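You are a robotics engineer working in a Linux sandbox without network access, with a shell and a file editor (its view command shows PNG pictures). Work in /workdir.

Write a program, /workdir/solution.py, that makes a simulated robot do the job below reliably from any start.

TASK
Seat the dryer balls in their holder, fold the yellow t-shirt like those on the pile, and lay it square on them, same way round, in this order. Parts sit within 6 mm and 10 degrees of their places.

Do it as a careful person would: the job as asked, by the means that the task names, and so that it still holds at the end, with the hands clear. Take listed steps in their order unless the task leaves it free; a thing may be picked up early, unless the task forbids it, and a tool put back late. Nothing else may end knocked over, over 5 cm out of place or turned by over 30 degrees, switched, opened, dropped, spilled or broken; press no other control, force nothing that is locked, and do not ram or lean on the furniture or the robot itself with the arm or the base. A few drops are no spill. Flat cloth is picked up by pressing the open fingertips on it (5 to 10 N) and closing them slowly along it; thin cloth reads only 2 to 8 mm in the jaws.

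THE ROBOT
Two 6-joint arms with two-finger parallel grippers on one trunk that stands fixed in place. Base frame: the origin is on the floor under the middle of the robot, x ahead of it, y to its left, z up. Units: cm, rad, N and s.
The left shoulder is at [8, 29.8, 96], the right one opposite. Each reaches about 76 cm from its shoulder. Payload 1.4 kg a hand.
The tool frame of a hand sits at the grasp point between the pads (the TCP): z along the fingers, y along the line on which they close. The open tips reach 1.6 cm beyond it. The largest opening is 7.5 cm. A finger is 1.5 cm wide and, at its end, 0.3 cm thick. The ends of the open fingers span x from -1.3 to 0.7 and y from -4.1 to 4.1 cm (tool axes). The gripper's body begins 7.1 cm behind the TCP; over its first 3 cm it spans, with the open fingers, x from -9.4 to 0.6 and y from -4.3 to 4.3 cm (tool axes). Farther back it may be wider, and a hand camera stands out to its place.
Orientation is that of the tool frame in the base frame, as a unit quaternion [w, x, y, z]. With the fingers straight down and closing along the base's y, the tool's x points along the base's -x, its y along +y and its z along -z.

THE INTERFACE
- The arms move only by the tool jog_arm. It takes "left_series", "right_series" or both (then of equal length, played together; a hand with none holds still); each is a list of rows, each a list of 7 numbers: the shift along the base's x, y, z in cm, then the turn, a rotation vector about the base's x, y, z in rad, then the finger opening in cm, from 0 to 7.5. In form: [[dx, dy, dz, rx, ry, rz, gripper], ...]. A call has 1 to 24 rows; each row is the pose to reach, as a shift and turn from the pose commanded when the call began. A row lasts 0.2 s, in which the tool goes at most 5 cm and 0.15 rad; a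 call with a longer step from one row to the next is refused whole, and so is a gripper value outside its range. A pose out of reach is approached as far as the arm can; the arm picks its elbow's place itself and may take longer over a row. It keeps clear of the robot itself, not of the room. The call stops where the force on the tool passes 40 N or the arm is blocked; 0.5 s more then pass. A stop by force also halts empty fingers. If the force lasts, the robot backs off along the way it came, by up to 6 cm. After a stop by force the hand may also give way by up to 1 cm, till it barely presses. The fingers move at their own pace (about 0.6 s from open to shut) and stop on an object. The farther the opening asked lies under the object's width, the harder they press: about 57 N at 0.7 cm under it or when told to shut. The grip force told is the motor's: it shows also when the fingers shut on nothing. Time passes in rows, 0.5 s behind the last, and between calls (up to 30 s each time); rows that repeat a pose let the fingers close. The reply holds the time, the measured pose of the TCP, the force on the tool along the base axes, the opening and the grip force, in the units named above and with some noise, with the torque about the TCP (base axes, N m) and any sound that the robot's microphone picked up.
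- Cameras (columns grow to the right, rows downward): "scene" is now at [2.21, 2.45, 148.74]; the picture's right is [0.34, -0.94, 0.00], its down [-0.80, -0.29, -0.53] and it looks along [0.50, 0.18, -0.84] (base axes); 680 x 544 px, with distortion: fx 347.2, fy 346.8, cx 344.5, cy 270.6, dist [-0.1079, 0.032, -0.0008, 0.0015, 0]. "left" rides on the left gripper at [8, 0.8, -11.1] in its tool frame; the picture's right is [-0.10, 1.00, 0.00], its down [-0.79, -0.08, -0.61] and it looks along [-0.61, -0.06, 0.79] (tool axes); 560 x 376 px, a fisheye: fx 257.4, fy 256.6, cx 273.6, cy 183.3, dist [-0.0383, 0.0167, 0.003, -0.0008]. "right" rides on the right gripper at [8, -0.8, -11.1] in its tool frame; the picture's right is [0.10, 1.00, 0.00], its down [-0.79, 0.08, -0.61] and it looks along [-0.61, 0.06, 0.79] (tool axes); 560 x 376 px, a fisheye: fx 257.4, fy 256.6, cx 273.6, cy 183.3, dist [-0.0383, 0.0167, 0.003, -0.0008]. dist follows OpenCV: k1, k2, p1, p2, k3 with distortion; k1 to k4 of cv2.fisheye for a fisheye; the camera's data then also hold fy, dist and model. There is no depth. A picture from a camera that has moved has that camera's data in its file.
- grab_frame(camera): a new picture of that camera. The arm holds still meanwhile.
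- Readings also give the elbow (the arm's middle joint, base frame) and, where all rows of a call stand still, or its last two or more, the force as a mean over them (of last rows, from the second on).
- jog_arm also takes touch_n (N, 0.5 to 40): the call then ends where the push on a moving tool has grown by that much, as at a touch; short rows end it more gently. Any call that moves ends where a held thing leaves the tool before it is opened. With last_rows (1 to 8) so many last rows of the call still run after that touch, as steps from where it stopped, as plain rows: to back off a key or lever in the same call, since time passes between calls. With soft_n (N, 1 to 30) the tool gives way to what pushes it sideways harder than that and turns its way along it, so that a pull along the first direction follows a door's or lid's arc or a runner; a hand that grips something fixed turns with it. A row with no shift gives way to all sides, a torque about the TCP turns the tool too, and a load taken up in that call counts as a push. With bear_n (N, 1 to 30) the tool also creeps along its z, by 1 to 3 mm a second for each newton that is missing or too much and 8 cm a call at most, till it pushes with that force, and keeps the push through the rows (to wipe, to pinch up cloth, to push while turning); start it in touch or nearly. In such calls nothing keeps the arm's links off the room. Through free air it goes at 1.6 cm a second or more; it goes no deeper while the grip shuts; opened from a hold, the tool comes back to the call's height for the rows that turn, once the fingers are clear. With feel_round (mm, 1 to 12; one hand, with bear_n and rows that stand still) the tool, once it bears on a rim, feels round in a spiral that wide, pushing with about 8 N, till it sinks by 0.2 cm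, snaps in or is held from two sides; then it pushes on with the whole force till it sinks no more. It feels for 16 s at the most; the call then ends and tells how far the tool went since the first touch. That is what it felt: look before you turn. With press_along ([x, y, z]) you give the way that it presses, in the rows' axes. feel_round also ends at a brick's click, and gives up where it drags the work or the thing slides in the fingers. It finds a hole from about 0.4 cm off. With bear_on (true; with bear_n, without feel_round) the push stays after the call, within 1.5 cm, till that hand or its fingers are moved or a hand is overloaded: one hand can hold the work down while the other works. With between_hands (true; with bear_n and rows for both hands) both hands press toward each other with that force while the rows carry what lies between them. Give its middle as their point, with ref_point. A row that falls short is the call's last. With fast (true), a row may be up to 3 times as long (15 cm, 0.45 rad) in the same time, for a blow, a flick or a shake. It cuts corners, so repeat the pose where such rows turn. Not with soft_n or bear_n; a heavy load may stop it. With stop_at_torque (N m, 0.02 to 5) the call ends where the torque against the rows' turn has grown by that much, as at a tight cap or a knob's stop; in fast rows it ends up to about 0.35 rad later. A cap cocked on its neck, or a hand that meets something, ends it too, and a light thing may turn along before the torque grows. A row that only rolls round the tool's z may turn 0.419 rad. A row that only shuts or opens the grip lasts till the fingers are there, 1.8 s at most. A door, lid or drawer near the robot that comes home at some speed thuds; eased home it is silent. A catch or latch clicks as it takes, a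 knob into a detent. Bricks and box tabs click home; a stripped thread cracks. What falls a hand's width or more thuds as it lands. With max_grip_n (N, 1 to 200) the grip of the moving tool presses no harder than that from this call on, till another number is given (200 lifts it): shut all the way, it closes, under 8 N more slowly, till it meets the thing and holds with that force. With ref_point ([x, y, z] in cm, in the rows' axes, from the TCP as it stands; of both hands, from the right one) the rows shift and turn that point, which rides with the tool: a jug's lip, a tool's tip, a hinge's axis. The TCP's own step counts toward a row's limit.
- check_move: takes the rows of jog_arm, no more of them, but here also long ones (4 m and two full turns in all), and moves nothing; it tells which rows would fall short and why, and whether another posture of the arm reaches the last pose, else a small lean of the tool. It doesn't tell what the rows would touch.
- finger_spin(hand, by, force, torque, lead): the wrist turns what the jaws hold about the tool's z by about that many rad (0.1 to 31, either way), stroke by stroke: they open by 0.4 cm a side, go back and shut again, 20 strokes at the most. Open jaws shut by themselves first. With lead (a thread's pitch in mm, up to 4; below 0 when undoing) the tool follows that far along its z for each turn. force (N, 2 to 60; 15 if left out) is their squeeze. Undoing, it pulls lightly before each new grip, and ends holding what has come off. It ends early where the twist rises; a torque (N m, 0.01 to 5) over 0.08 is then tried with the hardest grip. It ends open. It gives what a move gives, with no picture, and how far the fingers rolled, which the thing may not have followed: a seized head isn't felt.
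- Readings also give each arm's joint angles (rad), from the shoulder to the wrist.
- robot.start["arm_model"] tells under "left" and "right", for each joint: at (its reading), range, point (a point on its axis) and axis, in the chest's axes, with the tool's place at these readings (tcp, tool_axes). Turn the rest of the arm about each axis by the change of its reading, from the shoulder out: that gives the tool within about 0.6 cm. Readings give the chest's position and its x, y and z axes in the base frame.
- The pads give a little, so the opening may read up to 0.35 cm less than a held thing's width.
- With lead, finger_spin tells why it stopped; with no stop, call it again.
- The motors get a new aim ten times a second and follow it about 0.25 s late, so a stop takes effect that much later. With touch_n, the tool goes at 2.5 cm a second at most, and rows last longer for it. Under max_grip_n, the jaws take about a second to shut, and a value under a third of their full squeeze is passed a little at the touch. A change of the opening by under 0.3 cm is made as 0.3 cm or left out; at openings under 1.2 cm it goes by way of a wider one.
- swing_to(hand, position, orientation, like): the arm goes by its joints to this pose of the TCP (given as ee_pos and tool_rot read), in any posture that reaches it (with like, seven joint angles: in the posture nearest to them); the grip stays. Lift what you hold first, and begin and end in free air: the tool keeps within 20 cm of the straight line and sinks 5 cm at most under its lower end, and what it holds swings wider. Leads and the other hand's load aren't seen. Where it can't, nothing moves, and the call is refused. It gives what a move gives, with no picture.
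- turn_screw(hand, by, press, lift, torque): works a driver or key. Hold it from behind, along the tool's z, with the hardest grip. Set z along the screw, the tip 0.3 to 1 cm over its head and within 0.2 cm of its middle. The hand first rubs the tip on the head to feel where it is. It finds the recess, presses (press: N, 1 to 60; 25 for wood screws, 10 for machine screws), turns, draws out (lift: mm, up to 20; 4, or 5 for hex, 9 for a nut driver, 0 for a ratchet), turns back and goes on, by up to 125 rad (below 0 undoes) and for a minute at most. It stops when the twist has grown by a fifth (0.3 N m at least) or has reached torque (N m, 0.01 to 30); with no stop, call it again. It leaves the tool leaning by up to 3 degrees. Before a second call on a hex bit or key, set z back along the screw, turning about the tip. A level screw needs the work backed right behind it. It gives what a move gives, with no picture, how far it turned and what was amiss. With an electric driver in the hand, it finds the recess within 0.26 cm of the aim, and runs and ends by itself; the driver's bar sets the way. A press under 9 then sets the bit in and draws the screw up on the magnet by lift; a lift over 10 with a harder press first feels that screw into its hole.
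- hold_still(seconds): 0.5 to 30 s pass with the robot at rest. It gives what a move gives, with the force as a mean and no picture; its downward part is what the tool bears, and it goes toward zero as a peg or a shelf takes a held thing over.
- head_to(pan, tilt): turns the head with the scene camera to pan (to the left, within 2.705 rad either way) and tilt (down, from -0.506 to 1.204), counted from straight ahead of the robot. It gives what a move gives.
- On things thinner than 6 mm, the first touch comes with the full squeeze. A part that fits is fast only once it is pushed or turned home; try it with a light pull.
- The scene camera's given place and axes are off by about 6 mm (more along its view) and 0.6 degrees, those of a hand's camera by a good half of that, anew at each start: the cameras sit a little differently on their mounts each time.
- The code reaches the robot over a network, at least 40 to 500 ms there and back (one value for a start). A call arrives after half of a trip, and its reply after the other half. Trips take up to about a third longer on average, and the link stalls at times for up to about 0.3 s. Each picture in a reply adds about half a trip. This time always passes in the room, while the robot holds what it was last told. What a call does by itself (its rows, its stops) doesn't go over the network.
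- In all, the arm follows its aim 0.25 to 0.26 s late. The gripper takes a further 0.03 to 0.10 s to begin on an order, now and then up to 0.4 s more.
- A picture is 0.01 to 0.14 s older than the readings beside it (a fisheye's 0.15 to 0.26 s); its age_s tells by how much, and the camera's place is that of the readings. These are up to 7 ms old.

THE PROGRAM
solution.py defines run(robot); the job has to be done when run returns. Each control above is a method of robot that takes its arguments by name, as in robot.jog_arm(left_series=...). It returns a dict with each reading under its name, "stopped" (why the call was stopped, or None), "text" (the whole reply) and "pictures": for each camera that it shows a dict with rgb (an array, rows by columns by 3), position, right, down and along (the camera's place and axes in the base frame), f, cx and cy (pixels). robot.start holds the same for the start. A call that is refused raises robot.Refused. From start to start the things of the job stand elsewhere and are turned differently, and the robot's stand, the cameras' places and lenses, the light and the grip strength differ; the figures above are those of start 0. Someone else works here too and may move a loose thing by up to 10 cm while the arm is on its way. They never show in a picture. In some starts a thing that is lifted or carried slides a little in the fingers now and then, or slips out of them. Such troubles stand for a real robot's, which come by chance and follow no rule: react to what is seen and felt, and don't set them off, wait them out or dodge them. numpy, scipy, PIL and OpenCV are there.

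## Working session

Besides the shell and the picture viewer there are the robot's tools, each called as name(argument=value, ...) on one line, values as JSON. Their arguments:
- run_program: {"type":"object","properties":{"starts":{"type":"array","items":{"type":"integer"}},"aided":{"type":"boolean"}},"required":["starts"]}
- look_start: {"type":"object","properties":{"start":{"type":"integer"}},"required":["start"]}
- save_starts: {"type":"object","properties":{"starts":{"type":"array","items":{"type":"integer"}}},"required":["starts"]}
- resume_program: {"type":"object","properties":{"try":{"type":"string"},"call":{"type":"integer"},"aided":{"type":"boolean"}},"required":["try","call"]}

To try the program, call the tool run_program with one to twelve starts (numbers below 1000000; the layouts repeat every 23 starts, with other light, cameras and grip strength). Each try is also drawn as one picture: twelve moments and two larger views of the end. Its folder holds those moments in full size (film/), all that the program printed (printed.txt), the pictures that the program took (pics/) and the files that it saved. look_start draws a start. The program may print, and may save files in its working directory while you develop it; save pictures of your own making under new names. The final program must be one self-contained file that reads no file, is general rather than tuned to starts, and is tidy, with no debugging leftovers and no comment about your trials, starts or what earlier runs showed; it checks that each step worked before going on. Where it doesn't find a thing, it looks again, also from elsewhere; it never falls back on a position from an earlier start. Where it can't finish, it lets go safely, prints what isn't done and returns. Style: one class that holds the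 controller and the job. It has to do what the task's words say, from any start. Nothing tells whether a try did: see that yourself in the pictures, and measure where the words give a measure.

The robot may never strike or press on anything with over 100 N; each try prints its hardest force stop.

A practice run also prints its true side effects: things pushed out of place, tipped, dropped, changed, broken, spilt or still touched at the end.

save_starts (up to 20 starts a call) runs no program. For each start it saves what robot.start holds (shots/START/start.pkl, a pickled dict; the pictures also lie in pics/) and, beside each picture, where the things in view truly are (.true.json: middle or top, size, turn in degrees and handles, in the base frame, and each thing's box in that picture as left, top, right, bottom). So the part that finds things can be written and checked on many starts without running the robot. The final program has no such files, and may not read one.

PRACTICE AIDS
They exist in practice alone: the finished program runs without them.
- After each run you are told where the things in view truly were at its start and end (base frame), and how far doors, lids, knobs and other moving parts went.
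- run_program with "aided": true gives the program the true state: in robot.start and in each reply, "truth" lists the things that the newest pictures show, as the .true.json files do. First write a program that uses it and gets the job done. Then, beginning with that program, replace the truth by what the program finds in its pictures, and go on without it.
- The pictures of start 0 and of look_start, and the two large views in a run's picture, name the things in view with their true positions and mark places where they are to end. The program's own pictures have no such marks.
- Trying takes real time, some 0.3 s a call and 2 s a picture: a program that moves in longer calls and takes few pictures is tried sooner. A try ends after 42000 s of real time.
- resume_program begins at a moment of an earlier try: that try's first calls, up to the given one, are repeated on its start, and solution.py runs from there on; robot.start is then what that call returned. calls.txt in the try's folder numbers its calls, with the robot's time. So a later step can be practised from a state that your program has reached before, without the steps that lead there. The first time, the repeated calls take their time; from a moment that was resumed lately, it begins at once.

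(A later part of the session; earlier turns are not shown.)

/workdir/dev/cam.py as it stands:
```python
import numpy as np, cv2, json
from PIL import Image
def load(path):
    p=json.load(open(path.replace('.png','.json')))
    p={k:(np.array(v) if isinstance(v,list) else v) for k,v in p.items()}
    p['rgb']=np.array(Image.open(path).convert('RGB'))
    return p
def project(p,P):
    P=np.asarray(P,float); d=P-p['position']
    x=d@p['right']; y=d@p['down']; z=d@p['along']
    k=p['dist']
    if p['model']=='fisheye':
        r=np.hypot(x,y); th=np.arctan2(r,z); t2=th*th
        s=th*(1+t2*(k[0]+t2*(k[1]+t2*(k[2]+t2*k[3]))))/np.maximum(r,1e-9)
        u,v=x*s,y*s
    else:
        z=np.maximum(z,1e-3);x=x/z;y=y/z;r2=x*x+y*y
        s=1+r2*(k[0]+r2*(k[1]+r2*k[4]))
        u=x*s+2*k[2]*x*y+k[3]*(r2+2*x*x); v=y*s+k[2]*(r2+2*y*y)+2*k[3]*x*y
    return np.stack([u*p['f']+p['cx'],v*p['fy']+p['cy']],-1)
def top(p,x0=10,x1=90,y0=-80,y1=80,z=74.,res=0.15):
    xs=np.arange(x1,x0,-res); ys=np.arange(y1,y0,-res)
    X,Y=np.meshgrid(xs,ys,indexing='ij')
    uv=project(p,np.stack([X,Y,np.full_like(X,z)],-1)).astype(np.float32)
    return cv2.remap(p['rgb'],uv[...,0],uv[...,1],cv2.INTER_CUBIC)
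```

View /tmp/a.png

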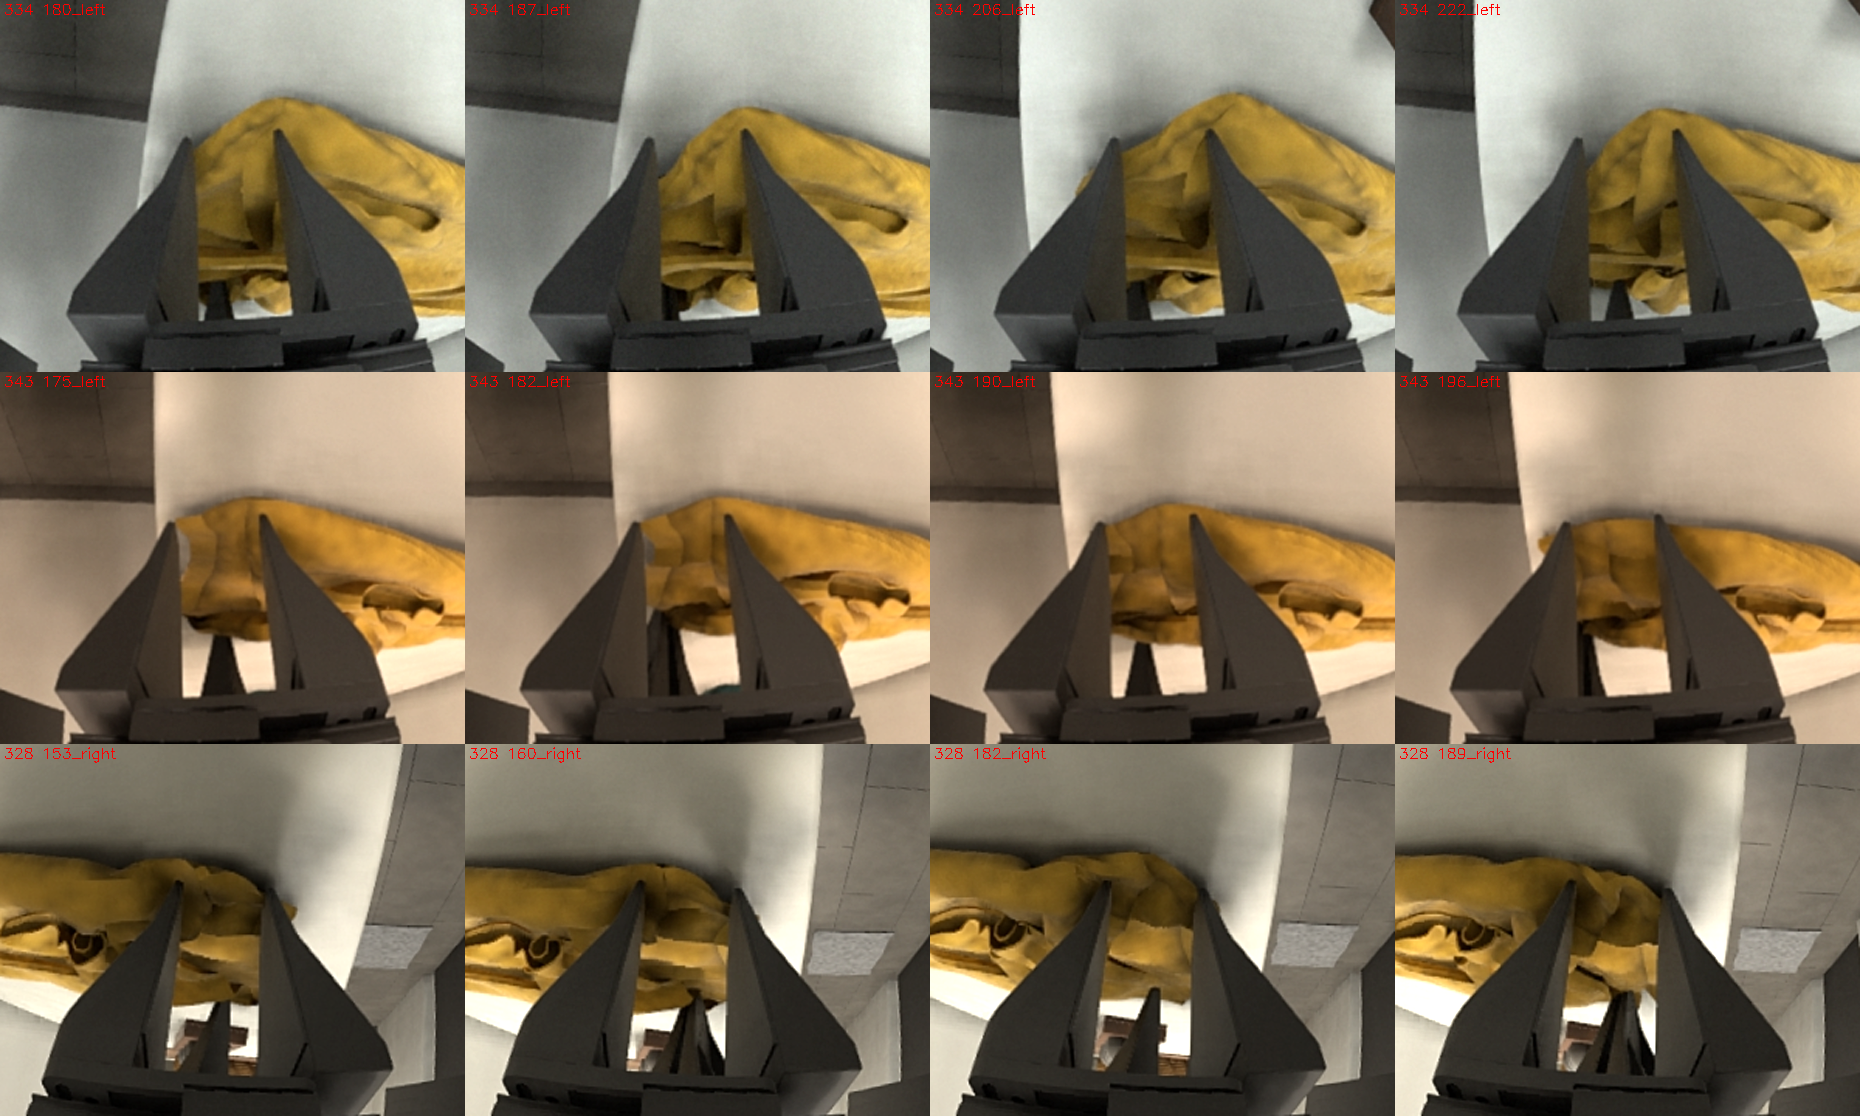

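```bash
cd /workdir; ls runs/021_start85/pics runs/022_start85/pics | grep -v json | tr '\n' ' '; echo; grep -A30 DRAG runs/041_start312/log.txt | cut -c1-200; sed -n '/def drag_onto_pile/,/def let_go/p' src_v4a/d_job.py; cat dev/ends.py
```

```text
runs/021_start85/pics: 125_scene.png 126_scene.png 133_scene.png 135_scene.png 137_scene.png 139_scene.png 142_scene.png  runs/022_start85/pics: 126_scene.png 127_scene.png 134_scene.png 136_scene.png 138_scene.png 140_scene.png 143_scene.png 
DRAG [43.8 -4.8] [ 43.2 -46.2] turn 13.5 lift 18
  stance [(-59, 0, 0)] gap 99 cost 0.0
  shift right [ 1.3 -0.5] + [ 0.1 -0.2] n 209 cost 0.1
  touch right [45.4 -5.  74.6] target [45.1 -5.3 73.4] goal [45.2 -5.5] [-1.4, -1.7, 5.8]
  closed right 408.9 [46.3 -4.8 74.7] [0.4, 0.3, 4.6] 0.5
  drawn True 414.1 [(array([ 65.6, -22.8,  91.5]), 0.48, [-3.0, -1.0, -1.2])]
  drawn True 417.4 [(array([ 63.2, -38. ,  91.2]), 0.48, [3.9, -0.5, -0.1])]
  drawn True 420.1 [(array([ 52.8, -39.5,  91.3]), 0.46, [5.7, -0.8, 0.5])]
  drawn True 423.0 [(array([ 46.1, -45.6,  80.4]), 0.46, [2.1, 0.6, 0.3])]
  watch [ 1.4 -0.4] -13.2 0.83 short 0.73 aside -2.69
  drawn True 424.9 [(array([ 46.7, -47.7,  80.7]), 0.46, [-2.8, 1.8, 0.1])]
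  watch [ 1. -1.] -2.4 0.81 short 0.02 aside 0.1
  drawn True 426.7 [(array([ 46.7, -48. ,  79.9]), 0.46, [0.9, 0.1, -0.1])]
LOOK 431.9 5984 area 297 [([53.3, -41.4, 79.7], [[61.9, -39.9, 79.3], [60.3, -44.8, 78.8], [49.7, -43.9, 79.9], [49.4, -40.6, 79.4]], [62.2, -41.5, 80.8])]
  packet [ 52.  -41.2] -6.5 L 19.17 W 18.61 fill 0.83
RESULT [ 1.4 -2.2] -5.0 19.17 18.61
    def drag_onto_pile(self, packet):
        """Lifts the folded shirt by a corner of its fold and draws it onto the pile."""
        pile = self.pile
        spot = self.inside(placed((-packet.length / 2, -packet.width / 2), packet.origin, packet.yaw), 1.1)
        goal = placed(self.in_frame(packet, spot), pile.centre, pile.yaw)
        back, first, turn = unit(pile.centre - goal), heading(spot - packet.origin), wrap(pile.yaw - packet.yaw)
        points, headings, gone = towing_path(
            spot, first, goal + 11 * back, first + turn,
            lambda p: (distance('right', p) < 73) & (p[:, 0] < self.edge + TABLE_DEPTH - 7))
        points[:, 0] = np.minimum(points[:, 0], self.edge + TABLE_DEPTH - 5)
        lift = 18
        lift = (18, 14, 11)[START % 3]  #DBG
        route = [at(spot, TABLE), *level(points, TABLE + np.interp(gone, [0, 6, 14], [0.4 * lift, 0.75 * lift, lift]))]
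        route += [at(goal + k * back, PILE_TOP + min(z, lift - 4)) for k, z in ((7.5, 10), (4.5, 6), (1.5, 2.8), (1.1, 1.6))]
        turns = [about_z(angle - first) for angle in (first, *headings)] + [about_z(turn)] * 4
        shape = self.shirt_edge(packet)
        note('DRAG', spot, goal, 'turn', turn, 'lift', lift)  #DBG
        poses = self.grasp({'right': route}, {'right': wrap(first + 90)}, turns, width=4)
        if poses is None:
            return False
        for k in (-9, -6, -4):  #DBG
            self.draw(poses, 0, k, 2.5); self.look(); poses = {'right': poses['right'][k:]}  #DBG
        held, moved = self.draw(poses, 0, -1, 2.5), np.zeros(2)
        for _ in range(4):
            if not held:
                break
            seen = self.fit_on_pile(shape)
            off, askew = seen.centre - pile.centre, np.radians(wrap(seen.yaw - pile.yaw))
            short, aside = off @ back, 0.8 * PIVOT * askew - 0.5 * off @ perp(back)
            note('  watch', placed(off, 0, -pile.yaw), np.degrees(askew), seen.score, 'short', short, 'aside', aside)  #DBG
            if short < 0.5 and abs(aside) < 0.6:
                break
            moved += np.clip(aside, -2, 2) * perp(back) - np.clip(short, 0, 2.5) * back
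            held = self.draw(poses, -2, -1, 1.5, moved)
        held = held and self.draw(poses, -1, None, 1.5, moved)
        self.release(['right'])
        return held

    def stack_shirt(self):
        for _ in range(3):
            self.survey()
            self.shirt = self.search(lambda: self.find_shirt(TABLE + 1.2), 'the folded t-shirt')
            if self.drag_onto_pile(self.packet_frame(0)):
                break
        self.park(*HANDS)
        self.look_at_shirt(PILE_TOP + 1.2)
        packet = self.packet_frame(self.pile.yaw)
        note('RESULT', placed(packet.origin - self.pile.centre, 0, -self.pile.yaw), packet.yaw - self.pile.yaw, packet.length, packet.width)  #DBG

    # ------------------------------------------------------------------ the whole job

    def let_go(self):
"""ends.py run... : scene pictures near the pile, turned into its frame. P=python list slice of the pictures after DRAG"""
import sys,glob,os,re
sys.path.insert(0,'/workdir/dev')
from cam import *
S=int(os.environ.get('S',300)); D=float(os.environ.get('D',34)); cols=int(os.environ.get('C',6)); ims=[]; Z=float(os.environ.get('Z',79))
for d in [d for r in sys.argv[1:] for d in sorted(glob.glob(f'/workdir/runs/{r}*'))]:
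    log=open(d+'/log.txt').read()
    if 'RESULT' not in log: continue
    m=re.findall(r'pile \[\s*(\S+)\s+(\S+)\s*\] (\S+)',log)[-1]; x,y,yaw=map(float,m)
    T=[float(t) for t in re.findall(r'LOOK (\S+)',log.split('DRAG')[-1])]
    ts=[float(l.split()[1]) for l in open(d+'/calls.txt') if 'grab_frame' in l]
    ps=sorted(p for p in glob.glob(d+'/pics/*.png') if not os.path.basename(p).startswith('000')); ts=ts[len(ts)-len(ps):]
    ts,ps=zip(*[(u,p) for u,p in zip(ts,ps) if 'scene' in p])
    ks=[min(range(len(ts)),key=lambda k:abs(ts[k]-t-0.3)+(9 if ts[k]<t-0.06 else 0)) for t in T]
    ks=[ks[0]-3,ks[0]-2,ks[0]-1]+ks
    for k in [ks[min(i,len(ks)-1)] for i in eval(os.environ.get('P','[-1]'))]:
        R=int(S*1.5); im=top(load(ps[k]),x0=x-D*.75,x1=x+D*.75,y0=y-D*.75,y1=y+D*.75,res=D/S,z=Z)[:R,:R].copy()
        M=cv2.getRotationMatrix2D((R/2,R/2),-yaw,1); M[:,2]-=(R-S)/2; im=cv2.warpAffine(im,M,(S,S),flags=cv2.INTER_CUBIC)
        im=np.clip(im*(205/np.percentile(im,90)),0,255).astype(np.uint8)
        for sa in(1,-1):
            for sb in(1,-1):
                p=np.array([S/2+sb*8.7*S/D,S/2+sa*9.5*S/D]).astype(int); cv2.line(im,tuple(p),(p[0]-sb*8,p[1]),(0,0,255)); cv2.line(im,tuple(p),(p[0],p[1]-sa*8),(0,0,255))
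        cv2.putText(im,os.path.basename(d).replace('start','')+' '+os.path.basename(ps[k])[:3],(3,11),0,0.4,(255,0,0),1); ims.append(im)
while len(ims)%cols: ims.append(ims[0]*0)
Image.fromarray(np.vstack([np.hstack(ims[i:i+cols]) for i in range(0,len(ims),cols)])).save('/tmp/a.png')
```

```bash
cd /workdir; cat dev/sim/cloth.py; cat dev/sim/common.py; for f in dev/sim/z*.py; do echo "#### $f"; head -40 $f; done | cut -c1-220 | head -150
```

```text
"""A rough stand-in for the shirt: springs, bending, friction. For screening motions only."""
import os
os.environ['OPENBLAS_NUM_THREADS']='1'
import numpy as np, cv2, copy
from scipy import sparse
from scipy.spatial import Delaunay, cKDTree
from scipy.spatial.transform import Rotation as Rot, Slerp
F=np.float32
HALF=[(0,0),(0,13.6),(22.6,14.2),(22.3,18.6),(28.7,21.7),(33.5,11.5),(37.3,5),(36.3,2.5),(36.1,0)]
OUT=np.array(HALF+[(a,-b) for a,b in HALF[-2:0:-1]],float)
def sd(p): 
    c=(OUT*100).astype(np.float32); return np.array([cv2.pointPolygonTest(c,(float(a*100),float(b*100)),True)/100 for a,b in p])
def mesh(h):
    B=[]
    for a,b in zip(OUT,np.roll(OUT,-1,0)):
        n=max(1,round(np.linalg.norm(b-a)/h)); B+=[a+(b-a)*k/n for k in range(n)]
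    I=np.array([(0.87*h*i,h*(j+0.5*(i%2))) for i in range(40) for j in range(-25,25)]); I=I[sd(I)>0.6*h]
    P=np.r_[B,I]
    for _ in range(6):
        T=Delaunay(P).simplices; T=T[sd(P[T].mean(1))>0.1]
        E=np.unique(np.sort(np.r_[T[:,:2],T[:,1:],T[:,::2]],1),axis=0)
        A=sparse.coo_matrix((np.ones(2*len(E)),(E.ravel(),E[:,::-1].ravel()))).tocsr()
        Pn=(A@P)/np.asarray(A.sum(1)); P0=P; P=P.copy(); P[len(B):]=Pn[len(B):]
    P=P0; u,v=P[T[:,1]]-P[T[:,0]],P[T[:,2]]-P[T[:,0]]; ar=(u[:,0]*v[:,1]-u[:,1]*v[:,0])/2
    T[ar<0]=T[ar<0][:,::-1]
    return P,T,E,abs(ar)
_M={}
def dot(a,b): return np.einsum('ij,ij->i',a,b)
def cross(a,b): return np.stack([a[:,1]*b[:,2]-a[:,2]*b[:,1],a[:,2]*b[:,0]-a[:,0]*b[:,2],a[:,0]*b[:,1]-a[:,1]*b[:,0]],1)
class Cloth:
    def __init__(s,Lg=1.6,mu=0.4,muc=0.5,h=1.35,th=0.36,comp=0.1,air=3.0,k=5e5,seed=0):
        if h not in _M: _M[h]=mesh(h)
        s.P,s.T,s.E,ar=_M[h]; P,T,E=s.P,s.T,s.E; N=s.N=len(P); s.mu,s.muc,s.th,s.comp,s.air,s.k=mu,muc,th,comp,air,k
        s.dt=7e-4; m=0.866*h*h
        s.D=sparse.csr_matrix((np.tile([1,-1],len(E)).astype(F),(np.repeat(np.arange(len(E)),2),E.ravel()))); s.Dt=s.D.T.tocsr()
        s.L=np.linalg.norm(P[E[:,0]]-P[E[:,1]],axis=1).astype(F)
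        opp={}
        for t,tri in enumerate(T):
            for i in range(3): opp.setdefault(tuple(sorted((tri[i],tri[(i+1)%3]))),[]).append((tri[(i+2)%3],t))
        r,c,w=[],[],[]; cot=lambda u,v:(u@v)/abs(u[0]*v[1]-u[1]*v[0]); n=0
        for (i,j),o in opp.items():
            if len(o)<2: continue
            (p,t0),(q,t1)=o; e=P[j]-P[i]
            c01,c02,c03,c04=cot(e,P[p]-P[i]),cot(e,P[q]-P[i]),cot(-e,P[p]-P[j]),cot(-e,P[q]-P[j])
            r+=[n]*4; c+=[i,j,p,q]; w+=list(np.array([c03+c04,c01+c02,-c01-c03,-c02-c04])/np.sqrt(ar[t0]+ar[t1])); n+=1
        K=sparse.csr_matrix((w,(r,c))); s.Q=((K.T@K)*(981*Lg**3/m)).astype(F).tocsr()
        s.cb=F(min(0.012,0.5/s.dt/abs(s.Q).sum(1).max())); s.C=P[T].mean(1); s.edge=-99; s.pile=None; s.held={}; s.t=0; s.rng=np.random.default_rng(seed); s.press={}
        s.key=np.zeros(0,int); s.ft=np.zeros((0,3),F)
    def flat(s,hem,yaw,noise=0.03,flip=False):
        u=np.array([np.cos(np.radians(yaw)),np.sin(np.radians(yaw))]); B=np.array([u,[-u[1],u[0]]])
        s.x=np.c_[hem+(s.P*(1,-1 if flip else 1))@B,s.th/2+noise*s.rng.random(s.N)].astype(F); s.v=np.zeros_like(s.x); return s
    def copy(s):
        c=copy.copy(s)
        for k in ('x','v','held','key','ft','rng','press'): setattr(c,k,copy.deepcopy(getattr(s,k)))
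        return c
    def detect(s):
        x,T=s.x,s.T; X=x[T]
        pr=cKDTree(x).sparse_distance_matrix(cKDTree(X.mean(1)),1.05,output_type='ndarray'); i,t=pr['i'],pr['j']
        d=s.P[i]-s.C[t]; k=dot(d,d)>4.2; i,t=i[k],t[k]
        if s.held:
            hm=np.zeros(s.N,bool)
            for h in s.held.values(): hm[h['i']]=True
            k=~hm[i]&(hm[T[t]].sum(1)<2); i,t=i[k],t[k]
        a=X[t,0]; u=X[t,1]-a; v=X[t,2]-a; p=x[i]-a; n=cross(u,v); nn=dot(n,n)+1e-9
        b1=dot(cross(p,v),n)/nn; b2=dot(cross(u,p),n)/nn; n/=np.sqrt(nn)[:,None]; h=dot(p,n); W=np.c_[1-b1-b2,b1,b2]
        k=(W.min(1)>-0.12)&(abs(h)<s.th+0.25); i,t,W,n,h=i[k],t[k],W[k],n[k],h[k]
        key=i*10000+t; o=np.argsort(key); i,t,W,n,h,key=i[o],t[o],W[o],n[o],h[o],key[o]
        sg=np.where(h>0,1,-1).astype(F); ft=np.zeros((len(i),3),F)
        if len(s.key) and len(key):
            j=np.minimum(np.searchsorted(s.key,key),len(s.key)-1); k=s.key[j]==key; sg[k]=s.sg[j[k]]; ft[k]=s.ft[j[k]]
        s.key,s.sg,s.ft,s.n=key,sg,ft,n*sg[:,None]; M=len(i)
        s.J=sparse.csr_matrix((np.c_[np.ones(M),-W].astype(F).ravel(),np.c_[i,T[t]].ravel(),np.arange(M+1)*4),shape=(M,s.N)); s.Jt=s.J.T.tocsr()
        cnt=np.bincount(np.c_[i,T[t]].ravel(),abs(np.c_[np.ones(M),W]).ravel(),s.N); s.w=(1/np.maximum(1,np.maximum(cnt[i],cnt[T[t]].max(1,initial=0))/3)).astype(F)
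        fn=cross(X[:,1]-X[:,0],X[:,2]-X[:,0]); vn=np.stack([np.bincount(T.ravel(),np.repeat(fn[:,k],3),s.N) for k in range(3)],1); s.vn=(vn/np.linalg.norm(vn,axis=1)[:,None]).astype(F)
        # ground planes
        r=s.th/2; dx=s.edge+0.5-x[:,0]; dz=x[:,2]+0.5
        q=np.c_[-np.maximum(dx,0),0*dx,np.maximum(dz,0)]; q[(dx<=0)&(dz<=0)]=(0,0,1e-3); L=np.linalg.norm(q,axis=1)+1e-9; g=q/L[:,None]; dist=L-0.5-r; mu=np.full(s.N,s.mu)
        s.planes=[(g.astype(F),(dot(g,x)-dist).astype(F),mu.astype(F),slice(None))]
        if s.pile is not None:
            c,yaw=s.pile; u=np.array([np.cos(np.radians(yaw)),np.sin(np.radians(yaw))]); B=np.array([u,[-u[1],u[0]]])
            l=(x[:,:2]-c)@B.T; q=np.c_[(l-np.clip(l,(-7.6,-6.6),(7.6,6.6)))@B,np.maximum(x[:,2]-1.9,0)]; L=np.linalg.norm(q,axis=1)+1e-9; k=np.where(L<3.2)[0]
            if len(k): g=q[k]/L[k,None]; s.planes.append((g.astype(F),(dot(g,x[k])-(L[k]-2-r)).astype(F),np.full(len(k),s.muc,F),k))
    def sub(s,targets):
        x,v,dt=s.x,s.v,F(s.dt)
        d=s.D@x; l=np.sqrt(dot(d,d))+F(1e-6); e=l-s.L; e=np.where(e<0,e*F(s.comp),e)
        dv=s.D@v; t=(F(s.k)*e+F(60)*dot(dv,d)/l)/l
        f=-(s.Dt@(d*t[:,None]))-s.Q@(x+s.cb*v)
        f[:,2]-=981; f-=s.vn*(F(s.air)*dot(s.vn,v))[:,None]+F(0.5)*v
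        if len(s.key):
            n=s.n; rv=s.J@v; vn=dot(rv,n); pen=F(s.th)-dot(s.J@x,n)
            fn=np.maximum(F(1.2e5)*pen-F(120)*vn,0)*(pen>0)*s.w
            ft=s.ft-(rv-n*vn[:,None])*(F(1.2e5)*dt*s.w)[:,None]; lim=F(s.muc)*fn
            ft*=np.minimum(1,lim/(np.sqrt(dot(ft,ft))+F(1e-6)))[:,None]; s.ft=ft
            fv=ft-(rv-n*vn[:,None])*(F(60)*s.w)[:,None]; fv*=np.minimum(1,lim/(np.sqrt(dot(fv,fv))+F(1e-6)))[:,None]
            f+=s.Jt@(n*fn[:,None]+fv)
        v+=f*dt
        for g,o,mu,k in s.planes:
            vv=v[k]; vn=dot(vv,g); j=np.maximum(-(dot(x[k],g)-o)*F(0.5)/dt-vn,0); vt=vv-g*vn[:,None]
            v[k]=vv+g*j[:,None]-vt*np.minimum(1,mu*j/(np.sqrt(dot(vt,vt))+F(1e-6)))[:,None]
        for i,vel in targets: v[i]=vel
        x+=v*dt
    def run(s,T,poses=None):
        """poses: {hand: fn(t) -> (tip, rot)}"""
        K=12; n=max(1,round(T/(K*s.dt)))
        for q in range(n):
            s.detect(); tg=[]
            for hand,h in s.held.items():
                if poses and hand in poses: h['tip'],h['rot']=poses[hand]((q+1)/n)
                h['k']=min(1,h['k']+K*s.dt/0.5); loc=h['l0']+(h['l1']-h['l0'])*h['k']
                p=h['tip']+h['rot'].apply(loc); p[:,2]=np.maximum(p[:,2],s.th/2 if h['tip'][0]>s.edge else -99)
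                tg.append((h['i'],((p-s.x[h['i']])/(K*s.dt)).astype(F)))
            for _ in range(K): s.sub(tg)
        s.t+=T; return s
    def pinch(s,spots,width=3.5,z=0.0):
        """spots: {hand: (xy, heading of the closing line)}. The tool's turns count from here."""
        for hand,(xy,ang) in spots.items():
            u=np.array([np.cos(np.radians(ang)),np.sin(np.radians(ang)),0]); w=np.array([-u[1],u[0],0]); tip=np.array([*xy,z]); d=s.x-tip
            i=np.where((abs(d@u)<width/2+0.1)&(abs(d@w)<0.85))[0]; c=d[i]@u; zz=d[i,2]
            both=c.max()>0.25*width and c.min()<-0.25*width
            if both or True:
                lay=0.35*np.minimum(zz,1.2)
                l1=np.outer(d[i]@w,w)+np.outer(np.clip(c,-0.2,0.2)+np.sign(c)*lay*0.5,u)+np.outer(s.th/2+lay+np.maximum(width/2-abs(c),0)*0.9,[0,0,1])
            s.held[hand]=dict(i=i,l0=d[i],l1=l1,k=0,tip=tip,rot=Rot.identity())
        return s.run(0.6)
    def move(s,paths,speed=15):
        """paths: {hand: [tip or (tip, turn)]}; speed in cm/s"""
        for stage in zip(*paths.values()):
            fn,T={},0.05
            for hand,p in zip(paths,stage):
                h=s.held[hand]; tip,rot=p if isinstance(p,tuple) and isinstance(p[1],Rot) else (p,h['rot']); tip=np.array(tip,float)
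                rv=(rot*h['rot'].inv()).as_rotvec(); T=max(T,np.linalg.norm(tip-h['tip'])/speed,np.linalg.norm(rv)/0.7)
                fn[hand]=lambda k,a=h['tip'],b=tip,r=h['rot'],rv=rv:(a+(b-a)*k,Rot.from_rotvec(rv*k)*r)
            s.run(T,fn)
        return s
    def release(s,*hands,T=0.7):
        for h in hands or list(s.held): del s.held[h]
        return s.run(T)
    def draw(s,c=None,D=56,S=260,text='',side=False):
        x=s.x.astype(float); c=(x[:,:2].min(0)+x[:,:2].max(0))/2 if c is None else np.array(c,float); k=2*S/D; im=np.full((2*S,2*S,3),190,np.uint8)
        px=lambda p:np.round(np.stack([S-(p[...,1]-c[1])*k,S-(p[...,0]-c[0]+0.3*(p[...,2] if p.shape[-1]>2 else 0))*k],-1)).astype(np.int32)
        if s.edge>0: im[max(0,px(np.array([s.edge,0]))[1]):]=70
        if s.pile is not None:
            u=np.array([np.cos(np.radians(s.pile[1])),np.sin(np.radians(s.pile[1]))]); cv2.fillConvexPoly(im,px(np.c_[s.pile[0]+np.array([(9.6,8.6),(-9.6,8.6),(-9.6,-8.6),(9.6,-8.6)])@np.array([u,[-u[1],u[0]]]),[4]*4]),(150,60,60))
        X=x[s.T]; n=cross(X[:,1]-X[:,0],X[:,2]-X[:,0]); n/=np.linalg.norm(n,axis=1)[:,None]+1e-9; up=n@np.array([-0.3,0,1])>0; sh=0.35+0.65*np.clip((n*np.where(up,1,-1)[:,None])@np.array([0.35,0.4,0.85]),0,1); Q=px(X)
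        bd=sd(s.P)<0.01 if not hasattr(s,'bd') else s.bd; s.bd=bd
        for t in np.argsort(X[:,:,2].mean(1)):
            cv2.fillConvexPoly(im,Q[t],tuple(float(v) for v in np.array((225,170,40) if up[t] else (215,200,90))*sh[t]))
            if bd[s.T[t]].sum()==2: cv2.polylines(im,[Q[t][bd[s.T[t]]]],False,(70,40,0),2)
        for h in s.held.values(): cv2.circle(im,tuple(px(h['tip'])),5,(0,0,255),-1)
        im=cv2.resize(im,(S,S),interpolation=cv2.INTER_AREA)
        for j,l in enumerate(text.split('\n')): cv2.putText(im,l,(2,10+11*j),0,0.36,(200,0,0),1)
        return im
    def widths(s,hem,yaw,st=(2,8,14,20,26,31)):
        u=np.array([np.cos(np.radians(yaw)),np.sin(np.radians(yaw))]); p=np.r_[s.x,s.x[s.E].mean(1)][:,:2]-hem; a,b=p@u,p@np.array([-u[1],u[0]]); a0=a[abs(b)<4].min()
        return np.array([[b[abs(a-a0-q)<1].max(initial=0),-b[abs(a-a0-q)<1].min(initial=0)] for q in st]).T
def sheet(rows,path='/tmp/a.png'):
    from PIL import Image
    n=max(map(len,rows)); Image.fromarray(np.vstack([np.hstack(r+[r[0]*0]*(n-len(r))) for r in rows])).save(path)
def par(fn,args):
    import multiprocessing as mp
    with mp.get_context('fork').Pool(2) as p: return p.starmap(fn,args,chunksize=1)
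def lean(t,d): return Rot.from_rotvec(np.array([np.sin(np.radians(d)),-np.cos(np.radians(d)),0])*np.radians(t))
def zrot(a): return Rot.from_euler('z',a,degrees=True)
def toward(a): return np.array([np.cos(np.radians(a)),np.sin(np.radians(a))])
np.set_printoptions(precision=1,suppress=True,linewidth=170)
from cloth import *
ENS=[dict(Lg=1.1,mu=0.15,k=5e5),dict(Lg=1.1,mu=0.3,k=2e5),dict(Lg=1.5,mu=0.15,k=2e5),dict(Lg=1.5,mu=0.3,k=5e5)]
O=np.zeros(2)
def new(e,seed=0): return Cloth(**ENS[e],seed=seed).flat(O,0)
def pts(c): return np.r_[c.x,c.x[c.E].mean(1),c.x[c.T].mean(1)][:,:2]
def rect(c):
    im=np.zeros((600,600),np.uint8); m=c.x[:,:2].mean(0)
    for t in np.round((c.x[c.T][:,:,:2]-m)*10+300).astype(np.int32): cv2.fillConvexPoly(im,t,1)
    ct=max(cv2.findContours(im,0,1)[0],key=len); P=(ct[:,0]-300)/10+m
    return P,im.sum()/100
def packet(c,yaw=0):
    P,area=rect(c); loc=lambda y:P@np.array([toward(y),toward(y+90)]).T
    y=min(yaw+np.arange(-44,45.),key=lambda y:np.ptp(loc(y),axis=0).prod()); l=loc(y); L,W=np.ptp(l,axis=0)
    return (l.min(0)+l.max(0))/2@np.array([toward(y),toward(y+90)]),y,L,W,area/L/W
def ptext(c,yaw=0):
    m,y,L,W,f=packet(c,yaw); return f'L{L:.1f} W{W:.1f} fill{f:.2f} y{y:.0f} z{c.x[:,2].max():.1f}'
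def near(c,a,b): return c.x[np.linalg.norm(c.P-(a,b),axis=1).argmin(),:2].astype(float)
def arc(b0,b1,ts,h=0.9,z0=0.8): 
    mid,r=(b0+b1)/2,(b0-b1)/2; return [(mid+r*toward(t)[0],z0+h*abs(r)*toward(t)[1]) for t in ts]
def wtext(c): 
    w=c.widths(O,0); return f'{w[0]}\n{w[1]}'
import pickle
def cached(name,fn):
    p=f'/tmp/sim_{name}.pkl'
    if not os.path.exists(p): pickle.dump(fn(),open(p,'wb'))
    return pickle.load(open(p,'rb'))
def strip(e,hem=6.3,end=0.3,ln=35):
    c=new(e)
    for s in (1,-1):
        a,b=near(c,26.5,20*s); b*=s; a2,b2=near(c,1,12.6*s); b2*=s; c.pinch({'c':((a,s*b),90),'h':((a2,s*b2),0)})
        ts=(35,80,130)
        c.move({'c':[(a,s*q,z) for q,z in arc(b,end,ts)+[(end,2.3)]],'h':[((a2-0.5,s*q,z),lean(ln*t,90*s)) for (q,z),t in zip(arc(b2,hem,ts)+[(hem,1.5)],(0.2,0.5,0.8,1))]},16); c.release()
    return c
def half(c,kind,inb=2.0,ang=0,taut=0.6,over=2.0,ln=0,width=3.2,hz=2.6):
    P=pts(c); top=P[:,0].max(); hem=P[abs(P[:,1])<4,0].min(); sp={}
    for s in (1,-1):
        if kind=='hem': b=(s*P[abs(P[:,0]-hem-3)<1,1]).max()-inb; a=P[abs(P[:,1]-s*b)<0.5,0].min()+1.1
        else: b=(s*P[abs(P[:,0]-top+6)<1,1]).max()-inb; a=P[abs(P[:,1]-s*b)<0.5,0].max()-1.0
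        sp[s]=(a,s*b)
    c.pinch({s:(sp[s],ang*s) for s in sp},width); paths={}
    for s,(a,b) in sp.items():
        end=top-over-1.1 if kind=='hem' else hem+top-a-over
        paths[s]=[((q,b+s*taut,z),lean(ln*t,180 if kind=='hem' else 0)) for (q,z),t in zip(arc(a,end,(20,45,70,95,120,150),0.85)+[(end,hz)],(0,0.2,0.4,0.6,0.8,1,1))]
    c.move(paths,17); return c.release()
def go(f,*a): return f(*a)
def pack(e): return cached(f'pack{e}',lambda:half(cached(f'strip{e}',lambda:strip(e)),'hem',2.2,0,ln=-40,over=1.5))
def inside(c,p,d):
    P,_=rect(c); G=p+np.stack(np.meshgrid(*[np.arange(-7,7,0.2)]*2),-1).reshape(-1,2); ct=(P*100).astype(np.float32)
    ok=np.array([cv2.pointPolygonTest(ct,(float(a*100),float(b*100)),True) for a,b in G])>d*100; G=G[ok]; return G[np.linalg.norm(G-p,axis=1).argmin()]
def R2(a): return np.array([toward(a),toward(a+90)])
def score(c):
    m,y,L,W,f=packet(c,c.pile[1]); d=(m-c.pile[0])@R2(c.pile[1]).T; return f'{ptext(c,c.pile[1])}\noff{d}'
def rot(c,ang,to):
    m=packet(c)[0]; c.x[:,:2]=(c.x[:,:2]-m)@R2(ang)+to; c.v*=0; c.key=c.key[:0]; return c
def shp(e): return rot(cached(f'shq{e}',lambda:half(cached(f'stripn{e}',lambda:strip(e,5.3,-1.5)),'sh',2,0,ln=40)),180,(0,0))
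def hd(u): return np.degrees(np.arctan2(u[1],u[0]))
def un(u): return u/np.linalg.norm(u)
def stripn(e): return cached(f'stripn{e}',lambda:strip(e,5.3,-1.5))
def shoulders(c,b=6.0,d=1.0,ang=0,taut=0.6,fw=25,inw=28,hk=0.85,hz=2.6,width=3.2,over=2.0,pull=0,sp=17,tug=0):
    P=pts(c); top=P[:,0].max(); hem=P[abs(P[:,1])<4,0].min(); q=P[abs(P[:,0]-top+6)<1,1]; mid=(q.max()+q.min())/2
    S={s:(P[abs(P[:,1]-mid-s*b)<0.5,0].max()-d,mid+s*b) for s in ((1,-1) if b else (0,))}
    c.pinch({s:(S[s],ang*s) for s in S},width); paths={}
    for s,(a,y) in S.items():
        end=hem+pull+top-a-over; R=lambda t:lean(fw*t,180)*lean(inw*abs(s),-90*s)
        paths[s]=[((a+pull*0.2-0.5,y+s*taut,4),R(0)),((a+pull-2.2,y+s*taut,8),R(0))]
        paths[s]+=[((q,y+s*taut,z),R(t)) for (q,z),t in zip(arc(a+pull,end,(60,90,120,150),hk)+[(end-tug,hz)],(0,0.2,0.5,0.8,1))]
    c.move(paths,sp); return c.release()
def press(c,k,xy,ang,gap=7.5):
    u=np.array([*toward(ang),0]); w=np.array([-u[1],u[0],0]); tip=np.array([*xy,0.]); d=c.x-tip
    i=np.where((abs(abs(d@u)-gap/2)<0.7)&(abs(d@w)<0.9))[0]; l1=d[i].copy(); l1[:,2]=np.minimum(l1[:,2],0.2+0.45*l1[:,2])
    c.held[k]=dict(i=i,l0=d[i],l1=l1,k=0,tip=tip,rot=Rot.identity()); return c.run(0.6)
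#### dev/sim/z1.py
from common import *
import common
common.ENS[:]=[dict(Lg=1.1,mu=0.15,k=5e5),dict(Lg=1.5,mu=0.12,k=5e5),dict(Lg=1.9,mu=0.15,k=5e5),dict(Lg=1.9,mu=0.3,k=5e5)]
def side(c,s,g=(27.5,20.5),end=0,st=(4.5,-1.5),h=0.9,pr=None,ang=90,ln=40,ez=2.6,sp=16):
    a,b=near(c,g[0],g[1]*s); b*=s
    if pr: press(c,'p',(pr[0],pr[1]*s),90,4.5)
    c.pinch({'c':((a,s*b),ang)})
    P=[((a,s*q,z),lean(ln*t,180)) for (q,z),t in zip(arc(b,end,(35,80,130),h)+[(end,ez)],(0.15,0.5,0.8,1))]
    c.move({'c':P},sp)
    if st: c.move({'c':[(a+st[0],s*(end+st[1]),ez),(a+st[0],s*(end+st[1]),2)]},6)
    return c.release()
def f(e,kw):
    c=side(new(e),1,**kw); w=c.widths(O,0); 
    return [c.draw((18,-3),text=' '.join(f'{k}{v}' for k,v in kw.items()).replace(', ',',')+f'\n{w[0]}\nhem{c.x[abs(c.x[:,1])<4,0].min():.1f} R{w[1][1]:.1f}',S=190,D=48)]
if __name__=='__main__':
    V=[dict(),dict(pr=(8,-8)),dict(end=-4,st=None),dict(end=-4,st=(3,0)),dict(g=(24,18.2),end=-3,st=None),dict(g=(24,18.2),end=-3,st=(3,0)),dict(g=(24,18.2),end=-3,st=(3,0),h=0.6),dict(g=(21,13),end=1,st=(1,0))]
    R=par(f,[(e,v) for v in V for e in range(4)])
    sheet([sum(R[e::4],[]) for e in range(4)])
#### dev/sim/z2.py
from z1 import *
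PS=[dict(Lg=L,mu=mu,muc=mc,th=th) for L in (0.9,1.3,1.8) for mu in (0.1,0.2) for mc,th in ((0.5,0.36),(1.0,0.36),(1.0,0.55))]
def g(p):
    out=[]
    for st in (None,(4.5,-1.0)):
        c=side(Cloth(**p).flat(O,0),1,end=1.5,st=st); w=c.widths(O,0)
        out.append(c.draw((18,-3),text=' '.join(f'{k}{v}' for k,v in p.items())+f'\n{w[0]}\nhem{c.x[abs(c.x[:,1])<4,0].min():.1f} R{w[1][1]:.1f}',S=190,D=48))
    return out
R=par(g,[(p,) for p in PS]); sheet([sum(R[i:i+3],[]) for i in range(0,18,3)])
#### dev/sim/z3.py
from common import *
HARD=[dict(Lg=0.9,mu=0.1,muc=1.0),dict(Lg=0.9,mu=0.2,muc=1.0),dict(Lg=1.3,mu=0.1,muc=1.0),dict(Lg=1.3,mu=0.15,muc=0.6,th=0.5),dict(Lg=1.1,mu=0.3,muc=0.5)]
def hard(e,seed=0): return Cloth(**HARD[e],seed=seed).flat(O,0)
def side(c,s,g=(27.5,20.5),end=-2,da=(0,0.5,1.5,2.5,3),z=(3,5,5,4,2.2),pr=None,ang=90,ln=0,sp=16,over=0):
    a,b=near(c,g[0],g[1]*s); b*=s
    if pr: press(c,'p',(pr[0],pr[1]*s),90,4.5)
    c.pinch({'c':((a,s*b),ang)})
    bs=b+(end-over-b)*np.array([0.1,0.4,0.75,1,1]); bs[-1]=end
    c.move({'c':[((a+d,s*q,h),lean(ln*t,180)) for d,q,h,t in zip(da,bs,z,(0.15,0.5,0.8,1,1))]},sp)
    return c.release()
def show(c,kw):
    w=c.widths(O,0); return [c.draw((18,-3),text=' '.join(f'{k}{v}' for k,v in kw.items()).replace(', ',',')+f'\n{w[0]}\nhem{c.x[abs(c.x[:,1])<4,0].min():.1f} R{w[1][0]:.1f} {w[1][3]:.1f}',S=190,D=48)]
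def f(e,kw): return show(side(hard(e),1,**kw),kw)
def table(V,f=f,n=5):
    R=par(f,[(e,v) for v in V for e in range(n)]); sheet([sum(R[e::n],[]) for e in range(n)])
if __name__=='__main__':
    table([dict(),dict(z=(2,3,3,3,2.2)),dict(z=(4,7,7,6,2.2)),dict(da=(0,0,0,3,3)),dict(da=(1,2,3,3,3)),dict(sp=23),dict(pr=(8,-8)),dict(pr=(16,-10))])
#### dev/sim/z4.py
from z3 import *
def two(c,s,g=(26.3,19.3),end=-1,hb=11.9,he=5.0,hang=90,hl=0,h=0.65,hh=0.8,taut=0.5,hz=1.5,late=0):
    a,b=near(c,g[0],g[1]*s); b*=s; a2,b2=1.4,hb
    c.pinch({'c':((a,s*b),0),'h':((a2,s*b2),hang)},3.2); ts=(35,80,130)
    C=[(a,s*q,z) for q,z in arc(b,end,ts,h)+[(end,2.3)]]
    H=[((a2-taut,s*q,z),lean(hl*t,90*s)) for (q,z),t in zip(arc(b2,he,ts,hh)+[(he,hz)],(0.2,0.5,0.8,1))]
    if late: C=C+[C[-1]]*late; H=[(a2,s*b2,0.3)]*late+H
    c.move({'c':C,'h':H},15); return c.release()
def f2(e,kw):
    return show((two if 'hb' in kw else side)(hard(e),1,**kw),kw)
if __name__=='__main__':
    table([dict(pr=(3,-1),da=(0,0,0,4,4),z=(3,5,6,6,2.2)),dict(pr=(3,-1),da=(0,0,0,6,5),z=(3,5,6,6,2.2),end=-1),dict(pr=(10,-1),da=(0,0,0,6,5),z=(3,5,6,6,2.2),end=-1),
      dict(hb=11.9),dict(hb=12.5,hang=0,he=4.5),dict(hb=12.5,hang=0,he=4.5,late=2),dict(hb=11.9,hl=-15),dict(hb=11.9,g=(30,16),end=2)],f2)
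#### dev/sim/z5.py
from z3 import *
FL=7.7
def stag(c,s,hem,g=(26.3,19.3),ha=1.4,wait=8,hb=12.1):
    P=lambda a,b,z=None:(hem-a,s*b) if z is None else (hem-a,s*b,z)
    q=near(c,g[0],-g[1]*s); a,b=hem-q[0],q[1]*s
    end=FL+0.7-0.78*(b-FL)
    c.pinch({'c':(P(a,b),160*s)},3.2)
    c.move({'c':[P(a,b-2,3.5),P(a,wait,5)]},15)
    q=near(c,ha,-hb*s); q0=c.P[np.linalg.norm(c.P-(ha,-hb*s),axis=1).argmin()]; a2,b2=hem-q[0]+ha-q0[0],q[1]*s+hb-abs(q0[1])
    c.pinch({'h':(P(a2,b2),71*s)},3.2); e2=FL+0.7-0.78*(b2-FL)
    H=[P(a2-0.4,u,z) for u,z in arc(b2,e2,(35,80,130),0.8)+[(e2,1.5)]]
    C=[P(a,wait+(end-wait)*k,z) for k,z in ((0.15,5.5),(0.45,6),(0.8,4.8),(1,2.3))]
    c.move({'c':C,'h':H},15); c.release('c',T=0.4); return c.release()
def f5(e,kw):
    kw=dict(kw); over=kw.pop('over',0); hem=60
    c=Cloth(**HARD[e]).flat(np.array([hem,0.]),180); c.edge=hem-37.3+over if over else -99; c.run(0.6)
    for s in (1,-1): stag(c,s,hem,**kw)
    try: w=c.widths(np.array([hem,0.]),180)
    except ValueError: w=['','']
    return [c.draw((42,0),text=f'o{over} '+' '.join(f'{k}{v}' for k,v in kw.items()).replace(', ',',')+f'\n{w[0]}\n{w[1]}',S=190,D=48)]
if __name__=='__main__':
    table([dict(),dict(ha=4),dict(ha=7),dict(over=5),dict(over=7),dict(g=(27,16.5))],f5,4)
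```

```bash
cd /workdir; python3 - <<'EOF'
import sys,glob
sys.path.insert(0,'dev')
from cam import *
rows=[]
def crop(p,c,half=95,k=2.0):
    q=load(p); u,v=project(q,c).astype(int); im=np.pad(q['rgb'],((200,200),(200,200),(0,0)))[v+200-half:v+200+half,u+200-half:u+200+half]
    im=cv2.resize(im,None,fx=k,fy=k,interpolation=cv2.INTER_CUBIC); return np.clip(im*(205/np.percentile(im,90)),0,255).astype(np.uint8)
for r,ns in (('021_start85',(133,135,137,139,142)),('022_start85',(134,136,138,140,143))):
    rows.append(np.hstack([crop(f'runs/{r}/pics/{n}_scene.png',(50,-22 if i==0 else -42,80)) for i,n in enumerate(ns)]))
ps=sorted(glob.glob('runs/041_start312/pics/*_scene.png'))[-7:]; ps=[ps[i] for i in (0,1,2,3,6)]
rows.append(np.hstack([crop(p,(56,-22 if i==0 else -40,80)) for i,p in enumerate(ps)]))
Image.fromarray(np.vstack(rows)).save('/tmp/a.png')
EOF
cat runs/022_start85/log.txt | cut -c1-200
```

```text
LOOK half 211.3 2 area 353 {'centre': [49.8, -4.2, 75.1], 'top_z': 77.4, 'own_corners': [[57.0, 3.3, 75.0], [53.6, -6.9, 75.2], [50.2, -5.0, 74.4], [52.1, -5.9, 75.4]], 'lies_open': 0.33, 'neck': [60.
  packet [50.2 -4.5] 6.0 22.2 19.3
  trail [ 79.5 -57.2] 1.173917344908375 73.85970394108257 62.197263650085574
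  style [(-33, 0)] gap 99
  closed right 219.2 [ 45.4 -13.7  74.9] want [ 44.8 -14.1] [0.6, -0.4, 7.1] 0.68
  held [(array([ 62.7, -37.8,  93.9]), 0.6, [-3.6, 0.0, -1.8])]
LOOK drag 223.2 125 area 380 {'centre': [61.5, -35.8, 81.3], 'top_z': 94.0, 'own_corners': [[62.7, -29.7, 74.9], [65.9, -34.8, 80.5], [62.8, -37.5, 80.8], [63.9, -34.2, 81.1]], 'lies_open': 0.16, 'nec
    [('red ', [47.6, -49.7, 77.0], -115.0), ('teal', [47.5, -50.7, 75.0], -118.0)]
  held [(array([ 65.4, -46.6,  94.7]), 0.4, [-1.1, 0.4, 0.0])]
LOOK drag 225.7 182 area 333 {'centre': [65.1, -43.8, 81.6], 'top_z': 94.3, 'own_corners': [[68.3, -38.3, 74.9], [69.5, -43.5, 81.0], [66.0, -45.5, 81.2], [68.0, -42.5, 81.1]], 'lies_open': 0.16, 'nec
    [('red ', [47.6, -49.7, 77.0], -115.0), ('teal', [47.5, -50.7, 75.0], -118.0)]
  held [(array([ 60.4, -51.3,  94. ]), 0.38, [-2.3, 1.1, -1.7])]
LOOK drag 227.6 222 area 244 {'centre': [61.9, -47.6, 81.2], 'top_z': 93.8, 'own_corners': [[68.1, -44.0, 74.9], [65.8, -49.6, 80.6], [61.9, -49.5, 80.6], [65.1, -48.0, 80.8]], 'lies_open': 0.18, 'nec
    [('red ', [47.6, -49.7, 77.0], -115.0), ('teal', [47.5, -50.7, 75.0], -118.0)]
  held [(array([ 45.2, -51.1,  89.7]), 0.36, [0.7, 0.8, -0.3])]
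LOOK drag 230.3 268 area 190 {'centre': [52.5, -47.6, 80.8], 'top_z': 90.5, 'own_corners': [[62.1, -48.0, 75.1], [54.0, -52.0, 80.7], [52.0, -48.4, 80.5], [54.6, -50.5, 81.4]], 'lies_open': 0.25, 'nec
    [('red ', [47.6, -49.7, 77.0], -115.0), ('teal', [47.5, -50.7, 75.0], -118.0)]
LOOK drag 236.0 330 area 368 {'centre': [49.2, -48.2, 79.0], 'top_z': 81.7, 'own_corners': [[60.0, -47.7, 77.3], [50.8, -52.3, 80.2], [49.0, -49.1, 78.5], [51.2, -50.9, 80.4]], 'lies_open': 0.31, 'nec
    [('red ', [47.6, -49.7, 77.0], -115.0), ('teal', [47.5, -50.7, 75.0], -118.0)]
```

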